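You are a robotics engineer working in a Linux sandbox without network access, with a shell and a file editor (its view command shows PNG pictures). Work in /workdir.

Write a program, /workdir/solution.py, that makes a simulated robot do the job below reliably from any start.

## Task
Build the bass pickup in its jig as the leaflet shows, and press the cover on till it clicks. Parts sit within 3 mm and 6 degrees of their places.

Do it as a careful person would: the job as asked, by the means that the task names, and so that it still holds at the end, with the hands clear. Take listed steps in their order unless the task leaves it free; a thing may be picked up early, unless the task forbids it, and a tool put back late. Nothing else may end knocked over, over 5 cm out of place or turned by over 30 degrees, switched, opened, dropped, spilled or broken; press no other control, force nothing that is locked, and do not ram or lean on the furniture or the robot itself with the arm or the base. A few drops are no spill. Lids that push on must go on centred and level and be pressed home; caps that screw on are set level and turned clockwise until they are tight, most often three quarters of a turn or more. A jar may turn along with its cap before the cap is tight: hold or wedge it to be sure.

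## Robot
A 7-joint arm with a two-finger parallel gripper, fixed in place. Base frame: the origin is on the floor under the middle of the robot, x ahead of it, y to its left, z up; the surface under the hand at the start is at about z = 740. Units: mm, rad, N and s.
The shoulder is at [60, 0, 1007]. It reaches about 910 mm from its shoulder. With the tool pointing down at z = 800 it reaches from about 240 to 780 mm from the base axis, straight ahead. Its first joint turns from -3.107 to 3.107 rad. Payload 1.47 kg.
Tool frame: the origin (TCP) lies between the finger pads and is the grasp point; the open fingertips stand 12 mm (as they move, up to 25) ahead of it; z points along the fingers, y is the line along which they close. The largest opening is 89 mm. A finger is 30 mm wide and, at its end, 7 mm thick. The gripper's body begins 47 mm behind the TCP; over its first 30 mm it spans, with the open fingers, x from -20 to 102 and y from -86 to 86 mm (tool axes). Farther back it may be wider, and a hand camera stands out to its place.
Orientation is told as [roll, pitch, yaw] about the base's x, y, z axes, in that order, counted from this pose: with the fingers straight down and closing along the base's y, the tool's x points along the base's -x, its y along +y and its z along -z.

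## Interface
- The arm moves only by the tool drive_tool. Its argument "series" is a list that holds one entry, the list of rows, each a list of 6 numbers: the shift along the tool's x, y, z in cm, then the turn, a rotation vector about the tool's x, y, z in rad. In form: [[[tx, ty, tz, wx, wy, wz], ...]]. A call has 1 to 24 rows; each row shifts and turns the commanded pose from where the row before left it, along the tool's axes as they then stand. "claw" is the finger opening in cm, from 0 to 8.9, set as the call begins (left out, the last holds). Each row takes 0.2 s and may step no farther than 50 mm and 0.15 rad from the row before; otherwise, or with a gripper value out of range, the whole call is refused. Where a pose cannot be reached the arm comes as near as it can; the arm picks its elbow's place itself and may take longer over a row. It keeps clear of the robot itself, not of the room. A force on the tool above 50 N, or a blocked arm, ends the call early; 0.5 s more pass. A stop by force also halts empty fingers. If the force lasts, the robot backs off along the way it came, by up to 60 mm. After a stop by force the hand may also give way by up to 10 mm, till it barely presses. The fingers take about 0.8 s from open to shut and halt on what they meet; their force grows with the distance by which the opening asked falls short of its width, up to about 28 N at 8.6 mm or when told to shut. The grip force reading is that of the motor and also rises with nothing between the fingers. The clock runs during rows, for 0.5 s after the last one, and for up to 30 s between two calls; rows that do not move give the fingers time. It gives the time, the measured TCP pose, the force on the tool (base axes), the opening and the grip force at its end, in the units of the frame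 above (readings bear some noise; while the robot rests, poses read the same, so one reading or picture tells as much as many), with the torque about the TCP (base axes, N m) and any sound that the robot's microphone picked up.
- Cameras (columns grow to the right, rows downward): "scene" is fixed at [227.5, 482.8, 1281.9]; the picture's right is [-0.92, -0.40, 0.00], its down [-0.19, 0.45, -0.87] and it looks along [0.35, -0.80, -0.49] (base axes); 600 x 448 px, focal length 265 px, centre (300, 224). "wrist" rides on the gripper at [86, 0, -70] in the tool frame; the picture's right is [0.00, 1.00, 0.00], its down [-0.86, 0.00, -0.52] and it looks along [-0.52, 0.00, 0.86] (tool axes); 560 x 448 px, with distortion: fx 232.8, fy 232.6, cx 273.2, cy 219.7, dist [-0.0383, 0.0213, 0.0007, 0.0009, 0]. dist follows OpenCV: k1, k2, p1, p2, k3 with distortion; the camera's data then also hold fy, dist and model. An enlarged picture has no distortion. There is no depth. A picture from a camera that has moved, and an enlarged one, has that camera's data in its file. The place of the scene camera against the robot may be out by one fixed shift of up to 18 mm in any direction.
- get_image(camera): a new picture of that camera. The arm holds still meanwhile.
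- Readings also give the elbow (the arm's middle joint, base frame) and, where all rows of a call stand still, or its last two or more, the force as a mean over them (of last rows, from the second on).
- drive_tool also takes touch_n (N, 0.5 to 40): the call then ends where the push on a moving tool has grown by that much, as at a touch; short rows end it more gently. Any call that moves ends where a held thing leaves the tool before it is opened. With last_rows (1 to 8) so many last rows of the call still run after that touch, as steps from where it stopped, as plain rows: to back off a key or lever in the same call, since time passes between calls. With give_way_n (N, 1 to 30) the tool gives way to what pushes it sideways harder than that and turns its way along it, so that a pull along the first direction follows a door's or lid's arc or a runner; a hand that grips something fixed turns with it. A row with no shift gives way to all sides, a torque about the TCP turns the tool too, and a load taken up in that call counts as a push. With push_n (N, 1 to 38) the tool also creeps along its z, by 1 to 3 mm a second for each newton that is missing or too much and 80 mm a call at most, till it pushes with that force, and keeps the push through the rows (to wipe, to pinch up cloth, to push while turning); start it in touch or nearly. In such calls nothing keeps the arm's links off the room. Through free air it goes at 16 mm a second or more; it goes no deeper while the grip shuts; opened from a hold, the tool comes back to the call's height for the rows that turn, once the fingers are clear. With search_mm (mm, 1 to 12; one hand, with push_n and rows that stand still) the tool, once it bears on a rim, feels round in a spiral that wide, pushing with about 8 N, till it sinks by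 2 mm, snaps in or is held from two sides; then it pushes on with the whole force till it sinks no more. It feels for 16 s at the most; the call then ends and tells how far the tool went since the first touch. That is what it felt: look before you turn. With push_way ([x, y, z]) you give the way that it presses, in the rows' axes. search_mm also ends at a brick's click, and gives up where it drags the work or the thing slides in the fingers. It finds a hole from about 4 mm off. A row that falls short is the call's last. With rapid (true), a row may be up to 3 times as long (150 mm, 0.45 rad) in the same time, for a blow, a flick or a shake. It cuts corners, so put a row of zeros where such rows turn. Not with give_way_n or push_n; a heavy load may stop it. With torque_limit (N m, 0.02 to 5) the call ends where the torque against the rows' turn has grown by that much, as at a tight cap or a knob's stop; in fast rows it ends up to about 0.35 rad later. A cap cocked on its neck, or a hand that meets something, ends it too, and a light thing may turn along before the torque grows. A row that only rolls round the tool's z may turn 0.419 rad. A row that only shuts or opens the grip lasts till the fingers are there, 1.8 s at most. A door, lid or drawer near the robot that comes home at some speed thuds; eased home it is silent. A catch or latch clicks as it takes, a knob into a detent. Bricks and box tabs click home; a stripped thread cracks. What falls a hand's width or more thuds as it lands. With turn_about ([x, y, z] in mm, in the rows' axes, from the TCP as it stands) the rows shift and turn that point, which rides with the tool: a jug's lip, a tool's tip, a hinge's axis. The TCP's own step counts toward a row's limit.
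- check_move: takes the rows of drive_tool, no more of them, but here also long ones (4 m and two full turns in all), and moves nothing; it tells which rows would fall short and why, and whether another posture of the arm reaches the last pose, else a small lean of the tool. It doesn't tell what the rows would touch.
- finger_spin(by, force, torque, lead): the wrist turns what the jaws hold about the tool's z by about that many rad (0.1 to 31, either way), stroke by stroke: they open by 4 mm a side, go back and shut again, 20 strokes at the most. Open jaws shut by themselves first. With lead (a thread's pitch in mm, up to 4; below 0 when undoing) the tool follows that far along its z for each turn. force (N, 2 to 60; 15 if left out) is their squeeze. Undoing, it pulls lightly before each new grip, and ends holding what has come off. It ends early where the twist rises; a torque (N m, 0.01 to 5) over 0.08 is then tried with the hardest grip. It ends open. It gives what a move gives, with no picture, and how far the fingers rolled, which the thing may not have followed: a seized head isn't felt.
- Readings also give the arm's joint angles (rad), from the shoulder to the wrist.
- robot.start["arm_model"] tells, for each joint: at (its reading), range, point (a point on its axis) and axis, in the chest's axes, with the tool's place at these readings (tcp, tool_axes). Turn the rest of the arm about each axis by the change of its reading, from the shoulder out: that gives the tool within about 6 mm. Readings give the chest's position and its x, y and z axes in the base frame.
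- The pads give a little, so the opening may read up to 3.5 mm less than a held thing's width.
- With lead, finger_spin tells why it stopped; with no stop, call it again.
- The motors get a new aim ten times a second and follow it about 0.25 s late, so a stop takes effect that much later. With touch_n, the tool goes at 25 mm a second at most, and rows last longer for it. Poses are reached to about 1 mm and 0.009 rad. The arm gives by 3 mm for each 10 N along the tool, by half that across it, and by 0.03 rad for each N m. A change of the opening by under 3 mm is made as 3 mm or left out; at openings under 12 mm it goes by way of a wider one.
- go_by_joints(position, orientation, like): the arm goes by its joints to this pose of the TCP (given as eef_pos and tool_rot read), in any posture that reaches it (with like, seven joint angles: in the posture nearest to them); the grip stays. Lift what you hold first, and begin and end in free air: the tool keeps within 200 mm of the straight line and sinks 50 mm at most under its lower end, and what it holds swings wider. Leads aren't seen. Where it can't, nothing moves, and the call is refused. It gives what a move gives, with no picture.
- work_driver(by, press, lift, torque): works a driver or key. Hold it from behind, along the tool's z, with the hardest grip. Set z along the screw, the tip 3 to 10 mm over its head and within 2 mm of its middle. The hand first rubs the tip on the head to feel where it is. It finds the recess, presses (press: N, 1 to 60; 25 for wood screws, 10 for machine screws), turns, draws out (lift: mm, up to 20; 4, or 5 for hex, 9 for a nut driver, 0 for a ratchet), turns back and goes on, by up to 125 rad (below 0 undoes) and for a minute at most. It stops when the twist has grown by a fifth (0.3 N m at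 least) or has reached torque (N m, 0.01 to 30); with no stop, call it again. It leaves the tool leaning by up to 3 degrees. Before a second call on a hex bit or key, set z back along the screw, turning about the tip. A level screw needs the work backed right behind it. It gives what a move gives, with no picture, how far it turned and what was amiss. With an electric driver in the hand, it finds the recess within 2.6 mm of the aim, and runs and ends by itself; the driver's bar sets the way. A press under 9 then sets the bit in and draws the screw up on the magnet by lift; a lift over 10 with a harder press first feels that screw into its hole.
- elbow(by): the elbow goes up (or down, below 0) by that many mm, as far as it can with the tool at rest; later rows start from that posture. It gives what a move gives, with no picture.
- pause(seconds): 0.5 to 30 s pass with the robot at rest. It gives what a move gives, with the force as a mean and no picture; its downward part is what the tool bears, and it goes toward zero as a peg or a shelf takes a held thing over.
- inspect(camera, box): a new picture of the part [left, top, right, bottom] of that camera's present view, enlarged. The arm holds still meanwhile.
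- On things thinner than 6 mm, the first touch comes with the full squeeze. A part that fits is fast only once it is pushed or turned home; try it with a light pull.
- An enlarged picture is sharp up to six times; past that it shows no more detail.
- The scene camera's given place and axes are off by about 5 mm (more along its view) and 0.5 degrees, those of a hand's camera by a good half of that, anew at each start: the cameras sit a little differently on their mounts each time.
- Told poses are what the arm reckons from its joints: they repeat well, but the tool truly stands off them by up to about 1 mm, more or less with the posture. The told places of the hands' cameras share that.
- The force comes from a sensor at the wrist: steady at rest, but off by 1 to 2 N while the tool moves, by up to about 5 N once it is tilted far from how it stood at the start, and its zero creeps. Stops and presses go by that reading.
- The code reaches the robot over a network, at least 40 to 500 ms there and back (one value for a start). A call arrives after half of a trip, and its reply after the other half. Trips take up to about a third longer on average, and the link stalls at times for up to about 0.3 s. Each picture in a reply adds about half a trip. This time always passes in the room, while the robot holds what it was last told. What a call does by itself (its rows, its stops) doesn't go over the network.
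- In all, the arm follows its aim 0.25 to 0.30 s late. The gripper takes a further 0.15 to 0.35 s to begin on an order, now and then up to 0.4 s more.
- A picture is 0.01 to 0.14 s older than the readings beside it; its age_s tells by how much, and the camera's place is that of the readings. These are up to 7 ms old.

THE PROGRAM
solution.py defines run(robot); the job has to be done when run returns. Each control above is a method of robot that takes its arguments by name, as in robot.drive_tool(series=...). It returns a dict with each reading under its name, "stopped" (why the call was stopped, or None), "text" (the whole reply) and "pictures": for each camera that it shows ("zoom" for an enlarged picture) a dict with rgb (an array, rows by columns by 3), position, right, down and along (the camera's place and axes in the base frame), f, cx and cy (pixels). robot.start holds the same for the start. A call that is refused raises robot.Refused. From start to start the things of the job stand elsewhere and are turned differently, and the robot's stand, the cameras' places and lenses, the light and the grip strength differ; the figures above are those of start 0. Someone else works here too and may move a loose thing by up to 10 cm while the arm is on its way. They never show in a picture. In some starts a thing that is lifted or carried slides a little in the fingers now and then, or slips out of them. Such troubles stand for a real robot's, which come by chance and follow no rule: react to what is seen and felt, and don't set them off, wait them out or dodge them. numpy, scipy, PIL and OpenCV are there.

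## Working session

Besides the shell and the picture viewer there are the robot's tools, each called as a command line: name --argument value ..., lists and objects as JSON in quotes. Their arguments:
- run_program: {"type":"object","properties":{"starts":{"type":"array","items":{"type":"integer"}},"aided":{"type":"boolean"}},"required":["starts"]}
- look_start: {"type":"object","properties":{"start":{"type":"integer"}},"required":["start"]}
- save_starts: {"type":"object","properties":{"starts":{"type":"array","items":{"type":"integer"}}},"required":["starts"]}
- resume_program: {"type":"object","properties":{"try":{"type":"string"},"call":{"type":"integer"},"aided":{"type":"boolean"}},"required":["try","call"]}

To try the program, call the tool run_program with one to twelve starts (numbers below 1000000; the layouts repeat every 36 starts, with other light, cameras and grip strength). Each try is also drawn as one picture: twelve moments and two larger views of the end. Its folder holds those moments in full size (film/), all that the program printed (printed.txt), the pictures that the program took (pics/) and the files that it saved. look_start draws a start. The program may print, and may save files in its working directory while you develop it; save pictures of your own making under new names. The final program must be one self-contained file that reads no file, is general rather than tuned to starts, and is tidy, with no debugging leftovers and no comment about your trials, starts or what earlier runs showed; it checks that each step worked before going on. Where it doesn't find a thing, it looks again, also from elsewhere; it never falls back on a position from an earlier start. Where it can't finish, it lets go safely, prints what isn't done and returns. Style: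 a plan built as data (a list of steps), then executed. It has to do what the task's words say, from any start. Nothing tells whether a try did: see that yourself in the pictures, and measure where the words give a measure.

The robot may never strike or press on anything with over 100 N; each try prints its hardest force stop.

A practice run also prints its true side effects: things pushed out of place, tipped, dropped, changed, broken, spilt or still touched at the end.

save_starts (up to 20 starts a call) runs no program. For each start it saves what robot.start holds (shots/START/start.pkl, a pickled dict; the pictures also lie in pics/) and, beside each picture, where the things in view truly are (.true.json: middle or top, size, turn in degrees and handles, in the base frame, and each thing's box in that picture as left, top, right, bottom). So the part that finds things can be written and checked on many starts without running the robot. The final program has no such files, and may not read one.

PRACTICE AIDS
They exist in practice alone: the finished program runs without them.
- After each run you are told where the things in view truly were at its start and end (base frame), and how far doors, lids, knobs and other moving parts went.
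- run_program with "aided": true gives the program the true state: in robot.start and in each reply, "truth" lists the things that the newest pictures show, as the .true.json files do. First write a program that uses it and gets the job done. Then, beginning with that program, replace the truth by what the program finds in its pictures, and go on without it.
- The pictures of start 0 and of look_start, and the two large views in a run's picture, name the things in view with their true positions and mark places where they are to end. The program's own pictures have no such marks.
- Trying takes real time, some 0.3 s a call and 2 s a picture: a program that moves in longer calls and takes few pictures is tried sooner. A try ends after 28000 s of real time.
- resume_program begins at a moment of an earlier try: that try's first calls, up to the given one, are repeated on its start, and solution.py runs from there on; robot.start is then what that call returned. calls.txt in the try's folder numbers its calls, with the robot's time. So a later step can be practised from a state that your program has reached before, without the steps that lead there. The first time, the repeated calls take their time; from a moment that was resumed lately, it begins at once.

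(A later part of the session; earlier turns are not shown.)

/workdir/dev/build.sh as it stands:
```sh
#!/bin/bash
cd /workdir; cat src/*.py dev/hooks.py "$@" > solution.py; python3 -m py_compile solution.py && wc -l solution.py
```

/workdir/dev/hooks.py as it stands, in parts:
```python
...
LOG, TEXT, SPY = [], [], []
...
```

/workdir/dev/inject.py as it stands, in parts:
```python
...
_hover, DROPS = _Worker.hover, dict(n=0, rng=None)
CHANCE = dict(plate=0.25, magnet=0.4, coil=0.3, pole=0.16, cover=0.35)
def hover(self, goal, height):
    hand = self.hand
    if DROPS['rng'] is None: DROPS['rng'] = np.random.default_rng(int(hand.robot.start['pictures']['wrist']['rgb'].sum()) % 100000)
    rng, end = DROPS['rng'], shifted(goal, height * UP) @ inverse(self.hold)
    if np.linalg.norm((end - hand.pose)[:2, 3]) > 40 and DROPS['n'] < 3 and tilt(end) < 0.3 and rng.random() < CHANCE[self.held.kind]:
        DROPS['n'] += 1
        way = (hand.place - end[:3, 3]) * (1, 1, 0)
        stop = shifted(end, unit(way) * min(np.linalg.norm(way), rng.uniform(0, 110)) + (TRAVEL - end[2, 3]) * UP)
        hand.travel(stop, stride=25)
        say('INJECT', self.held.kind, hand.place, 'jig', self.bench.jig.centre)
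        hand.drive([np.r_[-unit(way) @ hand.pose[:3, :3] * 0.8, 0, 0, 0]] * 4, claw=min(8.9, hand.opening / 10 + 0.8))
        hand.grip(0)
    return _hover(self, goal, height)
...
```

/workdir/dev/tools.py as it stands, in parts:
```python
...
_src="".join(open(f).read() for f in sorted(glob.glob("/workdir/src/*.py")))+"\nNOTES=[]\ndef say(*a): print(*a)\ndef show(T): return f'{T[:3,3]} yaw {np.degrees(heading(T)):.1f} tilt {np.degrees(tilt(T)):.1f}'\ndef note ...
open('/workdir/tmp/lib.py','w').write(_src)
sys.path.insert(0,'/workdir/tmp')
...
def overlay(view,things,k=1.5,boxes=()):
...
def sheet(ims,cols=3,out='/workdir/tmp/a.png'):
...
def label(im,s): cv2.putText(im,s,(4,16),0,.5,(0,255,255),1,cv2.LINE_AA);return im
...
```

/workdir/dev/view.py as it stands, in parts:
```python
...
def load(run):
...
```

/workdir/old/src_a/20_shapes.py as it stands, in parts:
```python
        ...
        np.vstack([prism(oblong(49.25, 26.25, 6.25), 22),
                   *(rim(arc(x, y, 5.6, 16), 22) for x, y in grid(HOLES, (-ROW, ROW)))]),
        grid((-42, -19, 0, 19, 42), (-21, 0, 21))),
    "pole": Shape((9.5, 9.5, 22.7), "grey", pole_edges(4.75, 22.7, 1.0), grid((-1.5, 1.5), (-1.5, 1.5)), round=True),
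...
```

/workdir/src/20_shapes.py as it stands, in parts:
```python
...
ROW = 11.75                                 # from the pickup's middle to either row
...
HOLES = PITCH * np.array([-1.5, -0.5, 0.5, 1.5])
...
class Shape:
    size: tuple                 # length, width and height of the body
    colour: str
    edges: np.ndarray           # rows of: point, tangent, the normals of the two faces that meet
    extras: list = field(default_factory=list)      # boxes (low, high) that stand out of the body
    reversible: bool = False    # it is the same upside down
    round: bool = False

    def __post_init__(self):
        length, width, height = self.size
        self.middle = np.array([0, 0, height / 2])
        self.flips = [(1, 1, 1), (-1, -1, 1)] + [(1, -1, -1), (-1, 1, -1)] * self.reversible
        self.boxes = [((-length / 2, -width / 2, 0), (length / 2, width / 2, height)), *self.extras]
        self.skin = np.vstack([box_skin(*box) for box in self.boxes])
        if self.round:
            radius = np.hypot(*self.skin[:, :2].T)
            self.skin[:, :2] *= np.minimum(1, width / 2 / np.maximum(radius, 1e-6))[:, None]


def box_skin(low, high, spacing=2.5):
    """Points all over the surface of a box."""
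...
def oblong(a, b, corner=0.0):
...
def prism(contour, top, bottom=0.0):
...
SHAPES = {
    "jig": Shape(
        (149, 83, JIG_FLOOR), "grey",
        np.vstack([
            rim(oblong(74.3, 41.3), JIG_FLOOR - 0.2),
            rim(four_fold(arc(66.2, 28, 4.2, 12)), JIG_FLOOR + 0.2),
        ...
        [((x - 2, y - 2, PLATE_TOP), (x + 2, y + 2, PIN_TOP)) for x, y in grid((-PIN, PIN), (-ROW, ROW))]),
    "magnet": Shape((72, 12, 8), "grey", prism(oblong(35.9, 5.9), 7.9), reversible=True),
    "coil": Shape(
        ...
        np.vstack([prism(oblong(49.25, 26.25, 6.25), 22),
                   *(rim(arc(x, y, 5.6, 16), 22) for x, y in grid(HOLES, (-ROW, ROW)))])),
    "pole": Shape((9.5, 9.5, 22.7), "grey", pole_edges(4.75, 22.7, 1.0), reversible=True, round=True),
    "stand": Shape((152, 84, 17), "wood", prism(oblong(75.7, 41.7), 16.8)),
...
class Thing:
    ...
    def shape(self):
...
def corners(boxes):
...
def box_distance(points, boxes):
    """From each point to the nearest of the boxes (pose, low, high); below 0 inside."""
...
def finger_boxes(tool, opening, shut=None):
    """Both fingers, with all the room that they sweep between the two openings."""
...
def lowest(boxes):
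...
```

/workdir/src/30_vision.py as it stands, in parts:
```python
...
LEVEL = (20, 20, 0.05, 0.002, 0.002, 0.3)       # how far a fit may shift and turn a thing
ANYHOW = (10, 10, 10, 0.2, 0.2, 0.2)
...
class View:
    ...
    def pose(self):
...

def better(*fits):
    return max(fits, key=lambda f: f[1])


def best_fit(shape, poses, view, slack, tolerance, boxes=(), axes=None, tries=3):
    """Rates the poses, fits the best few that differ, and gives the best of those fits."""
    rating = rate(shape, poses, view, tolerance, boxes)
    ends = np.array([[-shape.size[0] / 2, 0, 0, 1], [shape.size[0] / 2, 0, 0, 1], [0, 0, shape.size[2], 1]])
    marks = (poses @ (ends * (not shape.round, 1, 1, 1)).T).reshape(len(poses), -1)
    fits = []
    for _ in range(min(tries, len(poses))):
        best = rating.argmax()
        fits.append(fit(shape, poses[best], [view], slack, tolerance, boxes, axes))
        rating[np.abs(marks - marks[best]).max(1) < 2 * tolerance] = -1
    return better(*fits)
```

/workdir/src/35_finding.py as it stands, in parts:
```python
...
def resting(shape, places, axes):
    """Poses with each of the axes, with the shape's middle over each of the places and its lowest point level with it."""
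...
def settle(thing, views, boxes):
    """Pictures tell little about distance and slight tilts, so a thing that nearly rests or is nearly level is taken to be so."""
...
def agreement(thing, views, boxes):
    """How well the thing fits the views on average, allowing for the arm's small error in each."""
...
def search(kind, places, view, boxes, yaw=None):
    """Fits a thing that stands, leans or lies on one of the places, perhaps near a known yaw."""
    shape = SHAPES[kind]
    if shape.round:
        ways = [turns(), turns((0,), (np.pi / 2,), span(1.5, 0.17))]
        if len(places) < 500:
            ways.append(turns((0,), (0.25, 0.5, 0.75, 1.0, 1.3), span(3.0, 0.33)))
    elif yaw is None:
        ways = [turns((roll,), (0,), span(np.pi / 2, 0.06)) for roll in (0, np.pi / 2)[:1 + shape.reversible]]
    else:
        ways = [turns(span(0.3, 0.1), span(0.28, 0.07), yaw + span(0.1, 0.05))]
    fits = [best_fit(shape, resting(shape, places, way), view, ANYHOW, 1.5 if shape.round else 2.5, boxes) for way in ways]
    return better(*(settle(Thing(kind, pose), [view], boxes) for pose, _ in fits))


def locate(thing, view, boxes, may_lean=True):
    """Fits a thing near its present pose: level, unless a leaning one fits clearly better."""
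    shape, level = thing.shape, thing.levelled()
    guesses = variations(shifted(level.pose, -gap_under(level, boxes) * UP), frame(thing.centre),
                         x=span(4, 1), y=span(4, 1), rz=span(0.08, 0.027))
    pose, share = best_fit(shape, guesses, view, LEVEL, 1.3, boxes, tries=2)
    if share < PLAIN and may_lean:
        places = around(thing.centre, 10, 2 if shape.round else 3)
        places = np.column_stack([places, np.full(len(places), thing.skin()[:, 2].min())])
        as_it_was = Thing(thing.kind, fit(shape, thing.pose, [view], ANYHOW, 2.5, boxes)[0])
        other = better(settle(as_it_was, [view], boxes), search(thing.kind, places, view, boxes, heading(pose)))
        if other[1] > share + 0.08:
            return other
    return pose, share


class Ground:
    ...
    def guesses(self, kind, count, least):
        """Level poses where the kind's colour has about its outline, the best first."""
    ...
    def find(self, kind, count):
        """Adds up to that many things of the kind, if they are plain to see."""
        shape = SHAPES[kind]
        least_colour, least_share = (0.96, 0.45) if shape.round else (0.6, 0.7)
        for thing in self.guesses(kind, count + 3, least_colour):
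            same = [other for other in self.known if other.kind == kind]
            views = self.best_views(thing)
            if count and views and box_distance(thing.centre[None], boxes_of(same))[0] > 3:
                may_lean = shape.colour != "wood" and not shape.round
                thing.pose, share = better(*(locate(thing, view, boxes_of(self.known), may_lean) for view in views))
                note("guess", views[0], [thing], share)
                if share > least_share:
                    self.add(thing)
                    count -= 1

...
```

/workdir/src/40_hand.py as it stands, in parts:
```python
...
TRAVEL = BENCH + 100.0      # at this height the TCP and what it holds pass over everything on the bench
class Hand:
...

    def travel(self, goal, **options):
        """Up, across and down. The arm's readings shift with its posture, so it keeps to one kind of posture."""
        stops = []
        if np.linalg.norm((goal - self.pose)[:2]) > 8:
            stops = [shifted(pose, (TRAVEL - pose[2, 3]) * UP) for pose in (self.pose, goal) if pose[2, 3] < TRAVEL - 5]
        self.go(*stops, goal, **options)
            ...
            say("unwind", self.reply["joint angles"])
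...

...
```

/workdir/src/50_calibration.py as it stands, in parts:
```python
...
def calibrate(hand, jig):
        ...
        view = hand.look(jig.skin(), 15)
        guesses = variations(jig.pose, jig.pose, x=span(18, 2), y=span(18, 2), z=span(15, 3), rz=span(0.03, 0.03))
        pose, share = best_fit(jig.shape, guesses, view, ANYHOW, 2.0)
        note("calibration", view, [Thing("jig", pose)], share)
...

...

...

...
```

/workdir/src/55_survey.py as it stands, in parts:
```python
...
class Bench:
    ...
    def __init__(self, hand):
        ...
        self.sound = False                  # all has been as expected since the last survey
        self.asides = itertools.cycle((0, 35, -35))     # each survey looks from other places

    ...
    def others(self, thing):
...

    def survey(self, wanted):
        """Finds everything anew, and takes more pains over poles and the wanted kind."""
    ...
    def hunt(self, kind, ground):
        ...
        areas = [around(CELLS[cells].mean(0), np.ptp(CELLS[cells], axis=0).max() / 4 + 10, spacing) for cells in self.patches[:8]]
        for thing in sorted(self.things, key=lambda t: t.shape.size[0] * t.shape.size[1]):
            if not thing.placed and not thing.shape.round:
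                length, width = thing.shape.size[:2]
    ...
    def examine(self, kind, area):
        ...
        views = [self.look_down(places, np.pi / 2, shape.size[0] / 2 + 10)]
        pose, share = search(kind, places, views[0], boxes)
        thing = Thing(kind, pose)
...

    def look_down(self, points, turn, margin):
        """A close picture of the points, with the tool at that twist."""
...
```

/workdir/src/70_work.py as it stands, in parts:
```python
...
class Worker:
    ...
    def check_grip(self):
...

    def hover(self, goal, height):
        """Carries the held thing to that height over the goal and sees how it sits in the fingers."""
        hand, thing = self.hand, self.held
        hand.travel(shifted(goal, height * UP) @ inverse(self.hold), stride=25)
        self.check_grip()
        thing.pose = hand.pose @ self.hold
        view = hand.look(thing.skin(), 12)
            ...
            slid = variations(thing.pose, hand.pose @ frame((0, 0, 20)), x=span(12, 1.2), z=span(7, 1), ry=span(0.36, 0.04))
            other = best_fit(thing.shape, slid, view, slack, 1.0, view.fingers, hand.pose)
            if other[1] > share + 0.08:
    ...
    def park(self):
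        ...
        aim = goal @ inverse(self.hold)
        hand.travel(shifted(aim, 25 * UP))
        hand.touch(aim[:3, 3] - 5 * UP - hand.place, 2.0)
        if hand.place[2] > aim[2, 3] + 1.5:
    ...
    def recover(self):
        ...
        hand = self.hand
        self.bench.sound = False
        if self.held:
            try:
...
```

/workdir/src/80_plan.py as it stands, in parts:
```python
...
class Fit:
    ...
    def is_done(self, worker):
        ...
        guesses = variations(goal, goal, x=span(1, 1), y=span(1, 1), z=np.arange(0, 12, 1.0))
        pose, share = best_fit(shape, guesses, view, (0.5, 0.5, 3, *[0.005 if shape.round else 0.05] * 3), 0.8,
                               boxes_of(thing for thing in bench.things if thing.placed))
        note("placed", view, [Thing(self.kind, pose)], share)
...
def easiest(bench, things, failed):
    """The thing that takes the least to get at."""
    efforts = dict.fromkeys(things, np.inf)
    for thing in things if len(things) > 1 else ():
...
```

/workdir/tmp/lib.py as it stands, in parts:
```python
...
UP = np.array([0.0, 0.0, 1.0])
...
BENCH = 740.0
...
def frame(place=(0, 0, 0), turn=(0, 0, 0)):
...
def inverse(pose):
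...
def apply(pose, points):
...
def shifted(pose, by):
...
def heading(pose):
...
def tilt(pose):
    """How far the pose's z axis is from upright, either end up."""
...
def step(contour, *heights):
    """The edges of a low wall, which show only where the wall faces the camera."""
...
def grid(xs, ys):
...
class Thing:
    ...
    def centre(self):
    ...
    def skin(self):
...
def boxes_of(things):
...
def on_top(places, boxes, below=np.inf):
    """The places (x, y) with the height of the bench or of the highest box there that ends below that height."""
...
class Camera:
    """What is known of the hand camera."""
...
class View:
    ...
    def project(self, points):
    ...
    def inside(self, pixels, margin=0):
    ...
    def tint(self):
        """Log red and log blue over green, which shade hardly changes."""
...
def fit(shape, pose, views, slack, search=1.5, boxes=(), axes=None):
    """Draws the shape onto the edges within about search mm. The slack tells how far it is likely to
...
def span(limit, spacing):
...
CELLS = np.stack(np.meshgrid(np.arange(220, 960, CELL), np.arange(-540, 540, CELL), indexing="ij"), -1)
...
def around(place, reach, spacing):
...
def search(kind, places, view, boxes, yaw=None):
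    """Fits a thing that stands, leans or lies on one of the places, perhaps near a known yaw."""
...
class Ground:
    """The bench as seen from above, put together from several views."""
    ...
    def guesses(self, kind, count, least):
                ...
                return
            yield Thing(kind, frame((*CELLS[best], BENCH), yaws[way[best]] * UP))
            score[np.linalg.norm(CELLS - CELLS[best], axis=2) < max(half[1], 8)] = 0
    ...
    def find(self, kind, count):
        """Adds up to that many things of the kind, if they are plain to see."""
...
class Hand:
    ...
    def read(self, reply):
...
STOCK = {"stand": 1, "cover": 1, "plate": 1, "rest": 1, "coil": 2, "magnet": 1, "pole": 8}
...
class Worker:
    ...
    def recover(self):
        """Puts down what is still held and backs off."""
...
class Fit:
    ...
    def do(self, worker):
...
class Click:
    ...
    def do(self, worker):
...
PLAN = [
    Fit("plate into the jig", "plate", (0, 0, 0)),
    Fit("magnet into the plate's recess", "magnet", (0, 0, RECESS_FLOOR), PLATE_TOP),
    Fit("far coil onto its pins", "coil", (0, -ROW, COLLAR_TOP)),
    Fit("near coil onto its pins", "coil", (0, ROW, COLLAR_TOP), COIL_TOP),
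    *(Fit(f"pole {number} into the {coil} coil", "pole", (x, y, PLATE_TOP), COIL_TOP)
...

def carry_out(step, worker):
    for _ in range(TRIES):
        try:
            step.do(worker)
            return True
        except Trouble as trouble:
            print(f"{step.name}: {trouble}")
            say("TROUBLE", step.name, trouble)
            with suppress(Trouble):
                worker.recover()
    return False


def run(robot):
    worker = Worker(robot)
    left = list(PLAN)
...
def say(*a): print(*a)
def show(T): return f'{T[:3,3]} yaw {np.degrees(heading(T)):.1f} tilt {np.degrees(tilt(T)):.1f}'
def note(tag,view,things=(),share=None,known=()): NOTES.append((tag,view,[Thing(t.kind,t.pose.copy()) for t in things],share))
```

View /workdir/tmp/a.png

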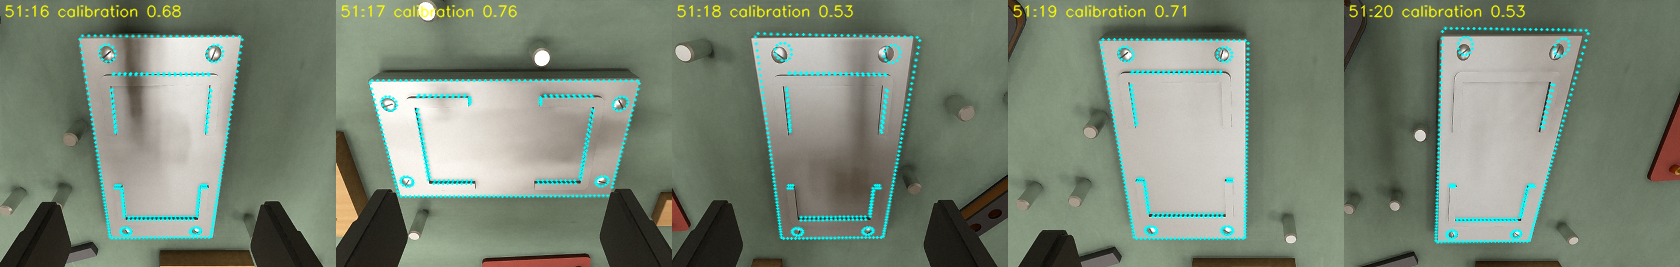

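```bash
cd /workdir && cat > dev/surveys.py <<'EOF'
import sys; sys.path.insert(0,'/workdir')
from dev.tools import *
from dev.view import load
def surveys(name):
    """yields (index, views, placed things incl. jig)"""
    L=load(name); more=pickle.load(open(f'/workdir/runs/{name}/more.pkl','rb'))
    i=0; placed=[]
    while i<len(L):
        if L[i]['tag']=='overview':
            views=[e['view'] for e in L[i:i+16]]
            cam=Camera(more['mount']); 
            for v in views: v.camera=cam
            cam.bench_tint=np.median([v.tint()[::8,::8] for v in views],(0,1,2))
            nxt=next((e for e in L[i+16:] if e['known']),None)
            if nxt: placed=[Thing(*k) for k in nxt['known'] if k[2]]
            yield i,views,[Thing('jig',more['jig']),*placed]
            i+=16
        else: i+=1
EOF
cat > tmp/t.py <<'EOF'
import sys; sys.path.insert(0,'/workdir')
from dev.surveys import *
for name in sys.argv[1:]:
  for i,views,known in list(surveys(name))[:3]:
    g=Ground(views,known); out=[]
    for kind in STOCK:
        n=len(g.known); g.find(kind,STOCK[kind]-sum(t.kind==kind for t in g.known))
        for t in g.known[n:]:
            if kind=='pole': continue
            vs=[v for v in views if v.inside(v.project(t.skin()[::5]),4).mean()>0.7]
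            bx=boxes_of(g.known[:n])
            a=[fit(t.shape,t.pose,[v],(1,1,1,.01,.01,.01),1.5,bx)[1] for v in vs]
            out.append(f"{kind[:3]}({t.centre[0]:.0f},{t.centre[1]:.0f},{np.degrees(tilt(t.pose)):.0f}) {len(vs)}:{np.mean(a) if a else 0:.2f}")
    print(name[4:],i,' '.join(out))
EOF
python tmp/t.py 019_start47 019_start53 019_start42 018_start71 2>&1 | cut -c1-230
```

```text
start47 0 sta(557,135,0) 2:0.99 cov(701,138,0) 2:0.95 pla(406,-206,0) 2:0.94 res(533,-211,0) 3:0.85 coi(722,-67,0) 2:0.94 coi(646,-202,0) 2:0.94 mag(481,10,0) 3:0.94
start47 26 sta(557,135,0) 3:0.91 cov(701,137,0) 2:0.95 res(531,-210,0) 5:0.92 coi(723,-68,0) 2:0.96 coi(646,-202,0) 3:0.93 mag(831,111,21) 2:0.74
start47 43 sta(557,135,0) 2:0.99 cov(701,138,0) 3:0.95 res(533,-210,0) 4:0.95 coi(722,-68,0) 3:0.94 coi(647,-203,0) 2:0.93 mag(829,-223,13) 2:0.63
start53 0 sta(557,136,0) 3:0.95 cov(688,228,0) 3:0.95 pla(434,-241,0) 3:0.78 res(533,-210,0) 3:0.83 coi(758,-106,0) 2:0.95 coi(594,-293,0) 4:0.93 mag(409,39,0) 3:0.96
start53 26 sta(557,136,0) 3:0.91 cov(688,228,0) 3:0.94 res(532,-209,0) 5:0.99 coi(759,-107,0) 2:0.95 coi(594,-292,0) 4:0.94 mag(936,228,0) 1:0.81
start53 55 sta(557,135,0) 2:0.99 cov(688,228,0) 2:0.95 res(533,-210,0) 4:0.98 coi(758,-106,0) 2:0.93 coi(594,-294,0) 4:0.93 mag(829,-194,12) 2:0.70
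start42 0 sta(507,135,0) 2:0.99 cov(666,68,0) 2:0.82 pla(369,-178,0) 2:0.87 res(481,-210,0) 2:0.98 coi(675,-282,0) 2:0.77 coi(603,-292,0) 4:0.82 mag(421,52,11) 2:0.64
start42 23 sta(507,136,0) 2:0.98 cov(667,68,0) 2:0.82 res(482,-210,0) 4:0.96 coi(675,-281,0) 2:0.73 coi(603,-292,0) 4:0.82 mag(419,52,0) 3:0.72
start42 50 sta(508,135,0) 2:0.98 cov(666,68,0) 2:0.82 res(483,-209,0) 2:0.96 coi(675,-281,0) 2:0.79 coi(603,-291,0) 4:0.82 mag(929,159,0) 1:0.81
start71 0 sta(608,235,0) 2:0.98 cov(739,-69,0) 2:0.93 pla(627,-160,15) 3:0.88 coi(437,-27,0) 3:0.92 coi(823,-167,0) 2:0.84 mag(706,221,0) 4:0.89
start71 35 sta(609,234,0) 2:0.98 cov(739,-68,0) 2:0.92 res(608,-160,0) 5:0.96 coi(460,-42,0) 2:0.89 coi(823,-167,0) 3:0.67
start71 57 sta(608,234,0) 3:0.98 cov(739,-68,0) 2:0.92 res(608,-158,0) 4:0.94 coi(461,-40,0) 2:0.94 coi(823,-168,0) 2:0.89
```

```bash
cd /workdir && cat > tmp/t.py <<'EOF'
import sys; sys.path.insert(0,'/workdir')
from dev.surveys import *
import lib, collections
src=open('/workdir/tmp/lib.py').read().replace('            yield Thing(kind, frame((*CELLS[best], BENCH)','            SC.append(score[best])\n            yield Thing(kind, frame((*CELLS[best], BENCH)')
ns={'SC':[]}; exec(compile(src,'l','exec'),ns)
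R=collections.defaultdict(list)
for d in sorted(glob.glob('/workdir/runs/01[89]_start*')):
  name=d.split('/')[-1]
  for i,views,known in list(surveys(name))[:2]:
    g=ns['Ground'](views,known)
    add=g.add
    def add2(t): 
        R[t.kind].append((round(float(ns['SC'][-1]),2),name[-2:],int(t.centre[0]),int(t.centre[1]))); add(t)
    g.add=add2
    for kind in list(STOCK)[:-1]:
        g.find(kind,STOCK[kind]-sum(t.kind==kind for t in g.known))
for k in R: print(k,len(R[k]),sorted(R[k])[:8], np.median([r[0] for r in R[k]]))
EOF
time python tmp/t.py 2>&1 | cut -c1-330
```

```text
stand 30 [(0.88, '41', 556, 184), (0.88, '51', 555, 184), (0.88, '57', 507, 184), (0.88, '67', 606, 235), (0.88, '67', 607, 235), (0.88, '71', 608, 235), (0.89, '37', 506, 186), (0.89, '41', 557, 185)] 0.9
cover 30 [(0.84, '65', 777, 36), (0.84, '67', 756, 245), (0.85, '39', 678, 3), (0.85, '44', 647, 101), (0.85, '44', 647, 101), (0.85, '71', 738, -68), (0.86, '37', 659, 136), (0.86, '55', 363, 2)] 0.875
plate 19 [(0.72, '71', 627, -159), (0.89, '48', 407, -143), (0.9, '41', 702, -235), (0.9, '44', 684, -6), (0.9, '61', 636, -75), (0.9, '67', 388, -46), (0.9, '67', 527, 6), (0.91, '51', 440, -30)] 0.91
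rest 29 [(0.95, '51', 530, -159), (0.96, '51', 531, -159), (0.96, '62', 481, -210), (0.96, '71', 607, -159), (0.97, '37', 481, -158), (0.97, '39', 481, -209), (0.97, '47', 531, -210), (0.97, '53', 533, -209)] 0.98
coil 52 [(0.64, '44', 595, -193), (0.72, '67', 842, -19), (0.73, '62', 648, -229), (0.73, '67', 841, -17), (0.73, '71', 823, -166), (0.75, '44', 557, -254), (0.75, '67', 647, -183), (0.76, '65', 782, -236)] 0.805
magnet 23 [(0.62, '47', 830, 111), (0.64, '53', 935, 227), (0.9, '65', 707, 174), (0.92, '55', 611, -137), (0.95, '37', 431, 62), (0.95, '61', 593, -194), (0.96, '71', 706, 221), (0.97, '48', 716, -181)] 0.98
real	5m25.744s
user	5m24.878s
sys	0m14.063s
```

```bash
cd /workdir && cat > tmp/t.py <<'EOF'
import sys; sys.path.insert(0,'/workdir')
from dev.surveys import *
import time
ims=[]
def jigarea(known,sp=3):
    j=known[0]; return apply(j.pose,[(*p,0) for p in grid(span(74,sp),span(41,sp))])[:,:2]
for name,i,ki,kind,area in (('019_start42',94,94,'magnet',None),('019_start42',131,131,'magnet',None),('019_start47',25,23,'magnet',None),('019_start53',25,23,'magnet',None),('019_start37',45,45,'coil',(624,-5))):
    L=load(name); known=[Thing(*k) for k in (L[ki]['known'] or L[ki-1]['known'] or L[ki+1]['known'])]
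    boxes=boxes_of(known); v=L[i]['view']
    A=jigarea(known) if area is None else around(np.array(area),30,3)
    t0=time.time(); pose,share=search(kind,on_top(A,boxes),v,boxes)
    print(name,i,[t.kind for t in known if t.placed],show(pose),round(share,2),round(time.time()-t0,1))
    ims.append(label(overlay(v,[Thing(kind,pose)],0.8),f'{name} {share:.2f}'))
sheet(ims,3)
EOF
python tmp/t.py
```

```text
019_start42 94 ['plate'] [515.06 -90.03 767.2 ] yaw -88.9 tilt 6.4 0.68 11.8
019_start42 131 ['plate'] [525.7  -50.05 760.  ] yaw -85.4 tilt 0.0 0.91 11.5
019_start47 25 ['plate'] [574.69 -41.98 759.99] yaw -28.1 tilt 0.0 0.91 11.2
019_start53 25 ['plate'] [591.85 -51.44 762.  ] yaw -89.6 tilt 16.6 0.79 11.4
019_start37 45 ['plate', 'magnet'] [617.36  -4.22 751.25] yaw 86.8 tilt 90.0 0.85 2.3
```

View /workdir/tmp/a.png

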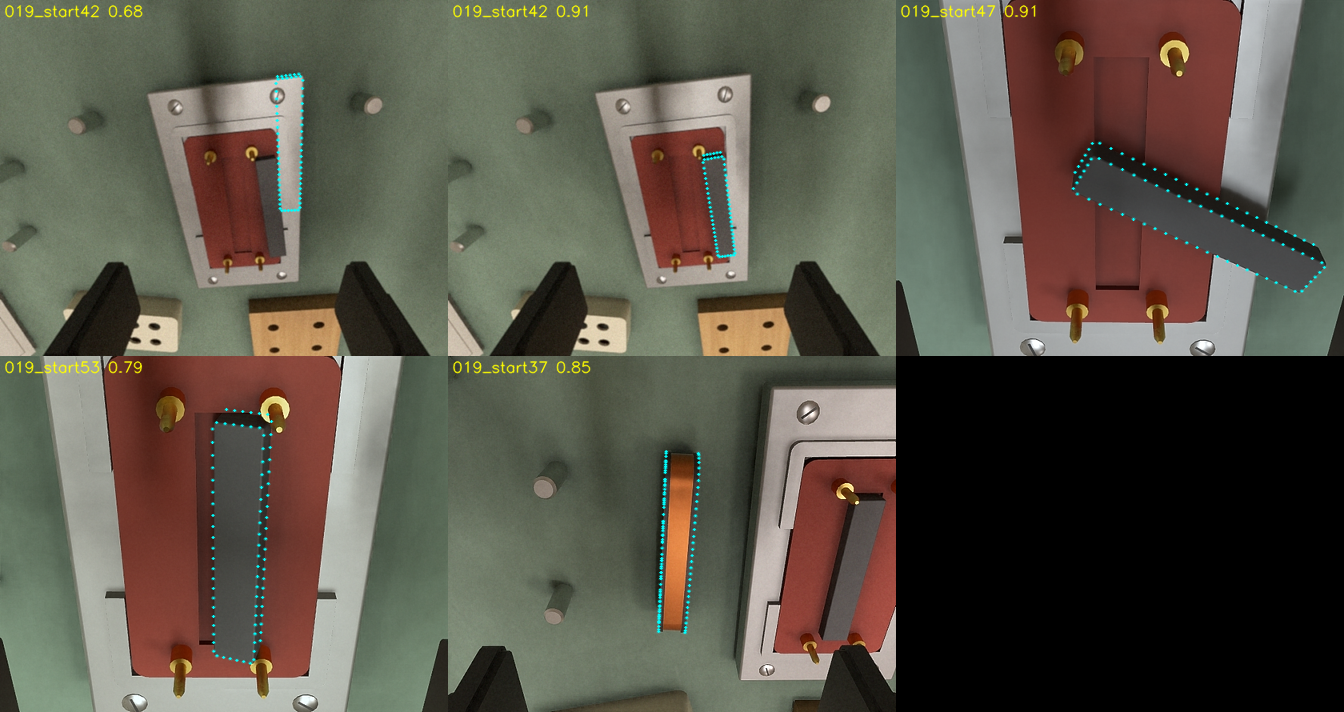

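```bash
cd /workdir && cat > tmp/e.py <<'EOF'
import sys; sys.path.insert(0,'/workdir')
from dev.sub import sub
# shapes
sub('src/20_shapes.py','''    round: bool = False

''','''    round: bool = False
    hollow: bool = False
    vivid: float = 0.6          # how clearly its colour stands out from the bench at least

''')
sub('src/20_shapes.py','''        self.skin = np.vstack([box_skin(*box) for box in self.boxes])
''','''        self.skin = np.vstack([self.middle, *(box_skin(*box) for box in self.boxes)])
        if self.hollow:
            self.skin = self.skin[(np.abs(self.skin) > (length / 2 - 1, width / 2 - 1, height - 1)).any(1)]
''')
sub('src/20_shapes.py','prism(oblong(35.9, 5.9), 7.9), reversible=True)','prism(oblong(35.9, 5.9), 7.9), reversible=True, vivid=0.8)')
sub('src/20_shapes.py','for x, y in grid(HOLES, (-ROW, ROW)))])),','for x, y in grid(HOLES, (-ROW, ROW)))]),\n        hollow=True),')
sub('src/20_shapes.py','reversible=True, round=True)','reversible=True, round=True, vivid=0.96)')
sub('src/35_finding.py','''        least_colour, least_share = (0.96, 0.45) if shape.round else (0.6, 0.7)
        for thing in self.guesses(kind, count + 3, least_colour):''','''        for thing in self.guesses(kind, count + 3, shape.vivid):''')
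sub('src/35_finding.py','if share > least_share:','if share > (0.45 if shape.round else 0.7):')
# search
sub('src/30_vision.py','''def best_fit(shape, poses, view, slack, tolerance, boxes=(), axes=None, tries=3):
    """Rates the poses, fits the best few that differ, and gives the best of those fits."""''','''def best_fits(shape, poses, view, slack, tolerance, boxes=(), axes=None, tries=3):
    """Rates the poses and fits the best few that differ. Gives those fits, the best first."""''')
sub('src/30_vision.py','    return better(*fits)\n','    return sorted(fits, key=lambda f: -f[1])\n')
sub('src/35_finding.py','''    fits = [best_fit(shape, resting(shape, places, way), view, ANYHOW, 1.5 if shape.round else 2.5, boxes) for way in ways]
''','''    fits, tolerance = [], 1.5 if shape.round else 2.5
    for way in ways:
        tries = min(60, 3 + len(places) * len(way) // (2000 if yaw is None else 8000))
        fits += best_fits(shape, resting(shape, places, way), view, ANYHOW, tolerance, boxes, tries=tries)[:2 + tries // 6]
''')
sub('src/35_finding.py','best_fit(shape, guesses, view, LEVEL, 1.3, boxes, tries=2)','best_fits(shape, guesses, view, LEVEL, 1.3, boxes, tries=2)[0]')
sub('src/50_calibration.py','best_fit(jig.shape, guesses, view, ANYHOW, 2.0)','best_fits(jig.shape, guesses, view, ANYHOW, 2.0)[0]')
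sub('src/50_calibration.py','rz=span(0.03, 0.03)','rz=span(0.09, 0.03)')
sub('src/70_work.py','best_fit(thing.shape, slid, view, slack, 1.0, view.fingers, hand.pose)','best_fits(thing.shape, slid, view, slack, 1.0, view.fingers, hand.pose)[0]')
sub('src/80_plan.py','''best_fit(shape, guesses, view, (0.5, 0.5, 3, *[0.005 if shape.round else 0.05] * 3), 0.8,
                               boxes_of(thing for thing in bench.things if thing.placed))''','''best_fits(shape, guesses, view, (0.5, 0.5, 3, *[0.005 if shape.round else 0.05] * 3), 0.8,
                                boxes_of(thing for thing in bench.things if thing.placed))[0]''')
sub('src/55_survey.py','''        for thing in sorted(self.things, key=lambda t: t.shape.size[0] * t.shape.size[1]):
''','''        for thing in sorted(self.things, key=lambda t: t.shape.size[0] * (t is not self.jig or not self.upset)):
''')
sub('src/55_survey.py','''        self.asides =''','''        self.upset = False                  # something has gone wrong since the start
        self.asides =''')
sub('src/55_survey.py','''    def survey(self, wanted):''','''    def on_jig(self, thing):
        half = np.array(self.jig.shape.size) / 2
        return box_distance(thing.skin(), [(self.jig.pose, half * (-1, -1, 2), half * (1, 1, 10))]).min() < 0

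    def survey(self, wanted):''')
sub('src/70_work.py','        self.bench.sound = False\n','        self.bench.sound, self.bench.upset = False, True\n')
sub('src/80_plan.py','''    """The thing that takes the least to get at."""
''','''    """The thing that takes the least to get at, unless one has fallen onto the jig."""
    things = [thing for thing in things if bench.on_jig(thing)] or things
''')
# low carry
sub('src/40_hand.py','def travel(self, goal, **options):','def travel(self, goal, height=TRAVEL, **options):')
sub('src/40_hand.py','stops = [shifted(pose, (TRAVEL - pose[2, 3]) * UP) for pose in (self.pose, goal) if pose[2, 3] < TRAVEL - 5]','stops = [shifted(pose, (height - pose[2, 3]) * UP) for pose in (self.pose, goal) if pose[2, 3] < height - 2]')
sub('src/70_work.py','''    def hover(self, goal, height):
        """Carries the held thing to that height over the goal and sees how it sits in the fingers."""
        hand, thing = self.hand, self.held
        hand.travel(shifted(goal, height * UP) @ inverse(self.hold), stride=25)
        self.check_grip()
''','''    def clear_height(self, aim):
        """How high the TCP has to pass on its way to the aim. What is carried low cannot fall far."""
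        top = max(BENCH + SHAPES["pole"].size[2], corners(boxes_of(self.bench.others(self.held)))[:, 2].max())
        hangs = [tool[2, 3] - lowest(finger_boxes(tool, self.width) + Thing(self.held.kind, tool @ self.hold).boxes())
                 for tool in (self.hand.pose, aim)]
        return top + max(hangs) + 14

    def carry(self, goal):
        aim = goal @ inverse(self.hold)
        self.hand.travel(aim, self.clear_height(aim), stride=25)
        self.check_grip()

    def hover(self, goal, height):
        """Carries the held thing to that height over the goal and sees how it sits in the fingers."""
        hand, thing = self.hand, self.held
        self.carry(shifted(goal, height * UP))
''')
sub('src/70_work.py','        hand.travel(shifted(aim, 25 * UP))\n','        self.carry(shifted(goal, 25 * UP))\n')
EOF
python tmp/e.py && python tmp/t.py
```

```text
019_start42 94 ['plate'] [525.24 -49.43 760.  ] yaw -85.8 tilt 0.0 0.93 17.2
019_start42 131 ['plate'] [525.69 -50.05 760.  ] yaw 94.6 tilt 0.0 0.91 16.2
019_start47 25 ['plate'] [574.69 -41.98 759.99] yaw -28.1 tilt 0.0 0.91 16.6
019_start53 25 ['plate'] [565.59 -74.04 761.25] yaw 89.6 tilt 5.5 0.89 15.9
019_start37 45 ['plate', 'magnet'] [617.36  -4.22 751.25] yaw 86.8 tilt 90.0 0.85 3.4
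```

```bash
cd /workdir && cat > tmp/e.py <<'EOF'
import sys; sys.path.insert(0,'/workdir')
from dev.sub import sub
sub('src/35_finding.py','''    """Fits a thing that stands, leans or lies on one of the places, perhaps near a known yaw."""''',
 '''    """Fits of a thing that stands, leans or lies on one of the places, perhaps near a known yaw, the best first."""''')
sub('src/35_finding.py','''    return better(*(settle(Thing(kind, pose), [view], boxes) for pose, _ in fits))
''','''    return ranked(settle(Thing(kind, pose), [view], boxes) for pose, _ in fits)
''')
sub('src/35_finding.py','other = better(settle(as_it_was, [view], boxes), search(thing.kind, places, view, boxes, heading(pose)))',
 'other = ranked([settle(as_it_was, [view], boxes), *search(thing.kind, places, view, boxes, heading(pose))])[0]')
sub('src/35_finding.py','better(*(locate(thing, view, boxes_of(self.known), may_lean) for view in views))','ranked(locate(thing, view, boxes_of(self.known), may_lean) for view in views)[0]')
sub('src/30_vision.py','''def better(*fits):
    return max(fits, key=lambda f: f[1])
''','''def ranked(fits):
    return sorted(fits, key=lambda f: -f[1])
''')
sub('src/30_vision.py','    return sorted(fits, key=lambda f: -f[1])\n','    return ranked(fits)\n',2)
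sub('src/30_vision.py','''def ranked(fits):
    return ranked(fits)
''','''def ranked(fits):
    return sorted(fits, key=lambda f: -f[1])
''')
sub('src/35_finding.py','''def locate(thing, view, boxes, may_lean=True):''','''def confirm(thing, views, boxes):
    """The one pose near the thing's that fits all the views best, and how well."""
    poses = [thing.pose, *(locate(thing, view, boxes)[0] for view in views[1:])]
    fits = [Thing(thing.kind, fit(thing.shape, pose, views, ANYHOW, 2.0, boxes)[0]) for pose in poses]
    pose, share = ranked(settle(fitted, views, boxes) for fitted in fits)[0]
    return pose, share and agreement(Thing(thing.kind, pose), views, boxes)


def locate(thing, view, boxes, may_lean=True):''')
s=open('src/55_survey.py').read()
a=s.index('        pose, share = search(kind'); b=s.index('    def look_down(')
s=s[:a]+'''        fits, likely = search(kind, places, views[0], boxes), []
        note("examine", views[0], [Thing(kind, fits[0][0])], fits[0][1], self.things)
        for pose, share in fits:
            thing = Thing(kind, pose)
            if share > max(0.4, fits[0][1] - 0.25) and all(np.linalg.norm(thing.centre - other.centre) > 8 for other in likely):
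                likely.append(thing)
        if not likely:
            return None
        points = np.vstack([thing.skin() for thing in likely[:4]])
        views += [self.look_down(points, turn, 15) for turn in (np.pi, 1.5 * np.pi)]
        pose, share = ranked(confirm(thing, views, boxes) for thing in likely[:4])[0]
        note("second look", views[1], [Thing(kind, pose)], share)
        note("second look", views[2], [Thing(kind, pose)], share)
        say("examine", kind, len(likely), show(pose), round(share, 2))
        return Thing(kind, pose) if share > (0.46 if shape.round else 0.55) else None

'''+s[b:]
open('src/55_survey.py','w').write(s)
EOF
python tmp/e.py && grep -n "better(" src/*.py; python - <<'EOF'
s=open('/workdir/dev/inject.py').read()
s=s.replace("CHANCE = dict(plate=0.25, magnet=0.4, coil=0.3, pole=0.16, cover=0.35)","CHANCE = dict(plate=0.5, magnet=0.45, coil=0.4, pole=0.5, cover=0.6)\nPLAN[:] = [s for i, s in enumerate(PLAN) if i not in (5, 7, 8, 10, 11)]")
s=s.replace("DROPS['n'] < 3 and","DROPS.get(self.held.kind, 0) < 2 and").replace("DROPS['n'] += 1","DROPS[self.held.kind] = DROPS.get(self.held.kind, 0) + 1")
s=s.replace("rng.uniform(0, 110)) + (TRAVEL - end[2, 3]) * UP)","rng.uniform(0, 90)) + max(0, self.clear_height(end) - end[2, 3]) * UP)")
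s=s.replace("hand.travel(stop, stride=25)","hand.travel(stop, self.clear_height(end), stride=25)")
s+='''
def carry_out(step, worker):
    stuck = 0
    for _ in range(9):
        try:
            step.do(worker)
            return True
        except Trouble as trouble:
            say("TROUBLE", step.name, trouble)
            stuck = 0 if any('INJECT' in l for l in TEXT[-4:]) else stuck + 1
            if stuck > 1: return False
            with suppress(Trouble):
                worker.recover()
    return False
'''
open('/workdir/dev/inject.py','w').write(s)
EOF
cat dev/inject.py | head -22; dev/build.sh dev/inject.py
```

```text
# ---- practice only: lets carried parts fall, to try the recovery
_hover, DROPS = _Worker.hover, dict(n=0, rng=None)
CHANCE = dict(plate=0.5, magnet=0.45, coil=0.4, pole=0.5, cover=0.6)
PLAN[:] = [s for i, s in enumerate(PLAN) if i not in (5, 7, 8, 10, 11)]
def hover(self, goal, height):
    hand = self.hand
    if DROPS['rng'] is None: DROPS['rng'] = np.random.default_rng(int(hand.robot.start['pictures']['wrist']['rgb'].sum()) % 100000)
    rng, end = DROPS['rng'], shifted(goal, height * UP) @ inverse(self.hold)
    if np.linalg.norm((end - hand.pose)[:2, 3]) > 40 and DROPS.get(self.held.kind, 0) < 2 and tilt(end) < 0.3 and rng.random() < CHANCE[self.held.kind]:
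        DROPS[self.held.kind] = DROPS.get(self.held.kind, 0) + 1
        way = (hand.place - end[:3, 3]) * (1, 1, 0)
        stop = shifted(end, unit(way) * min(np.linalg.norm(way), rng.uniform(0, 90)) + max(0, self.clear_height(end) - end[2, 3]) * UP)
        hand.travel(stop, self.clear_height(end), stride=25)
        say('INJECT', self.held.kind, hand.place, 'jig', self.bench.jig.centre)
        hand.drive([np.r_[-unit(way) @ hand.pose[:3, :3] * 0.8, 0, 0, 0]] * 4, claw=min(8.9, hand.opening / 10 + 0.8))
        hand.grip(0)
    return _hover(self, goal, height)
_Worker.hover = hover

def carry_out(step, worker):
    stuck = 0
1567 solution.py
```

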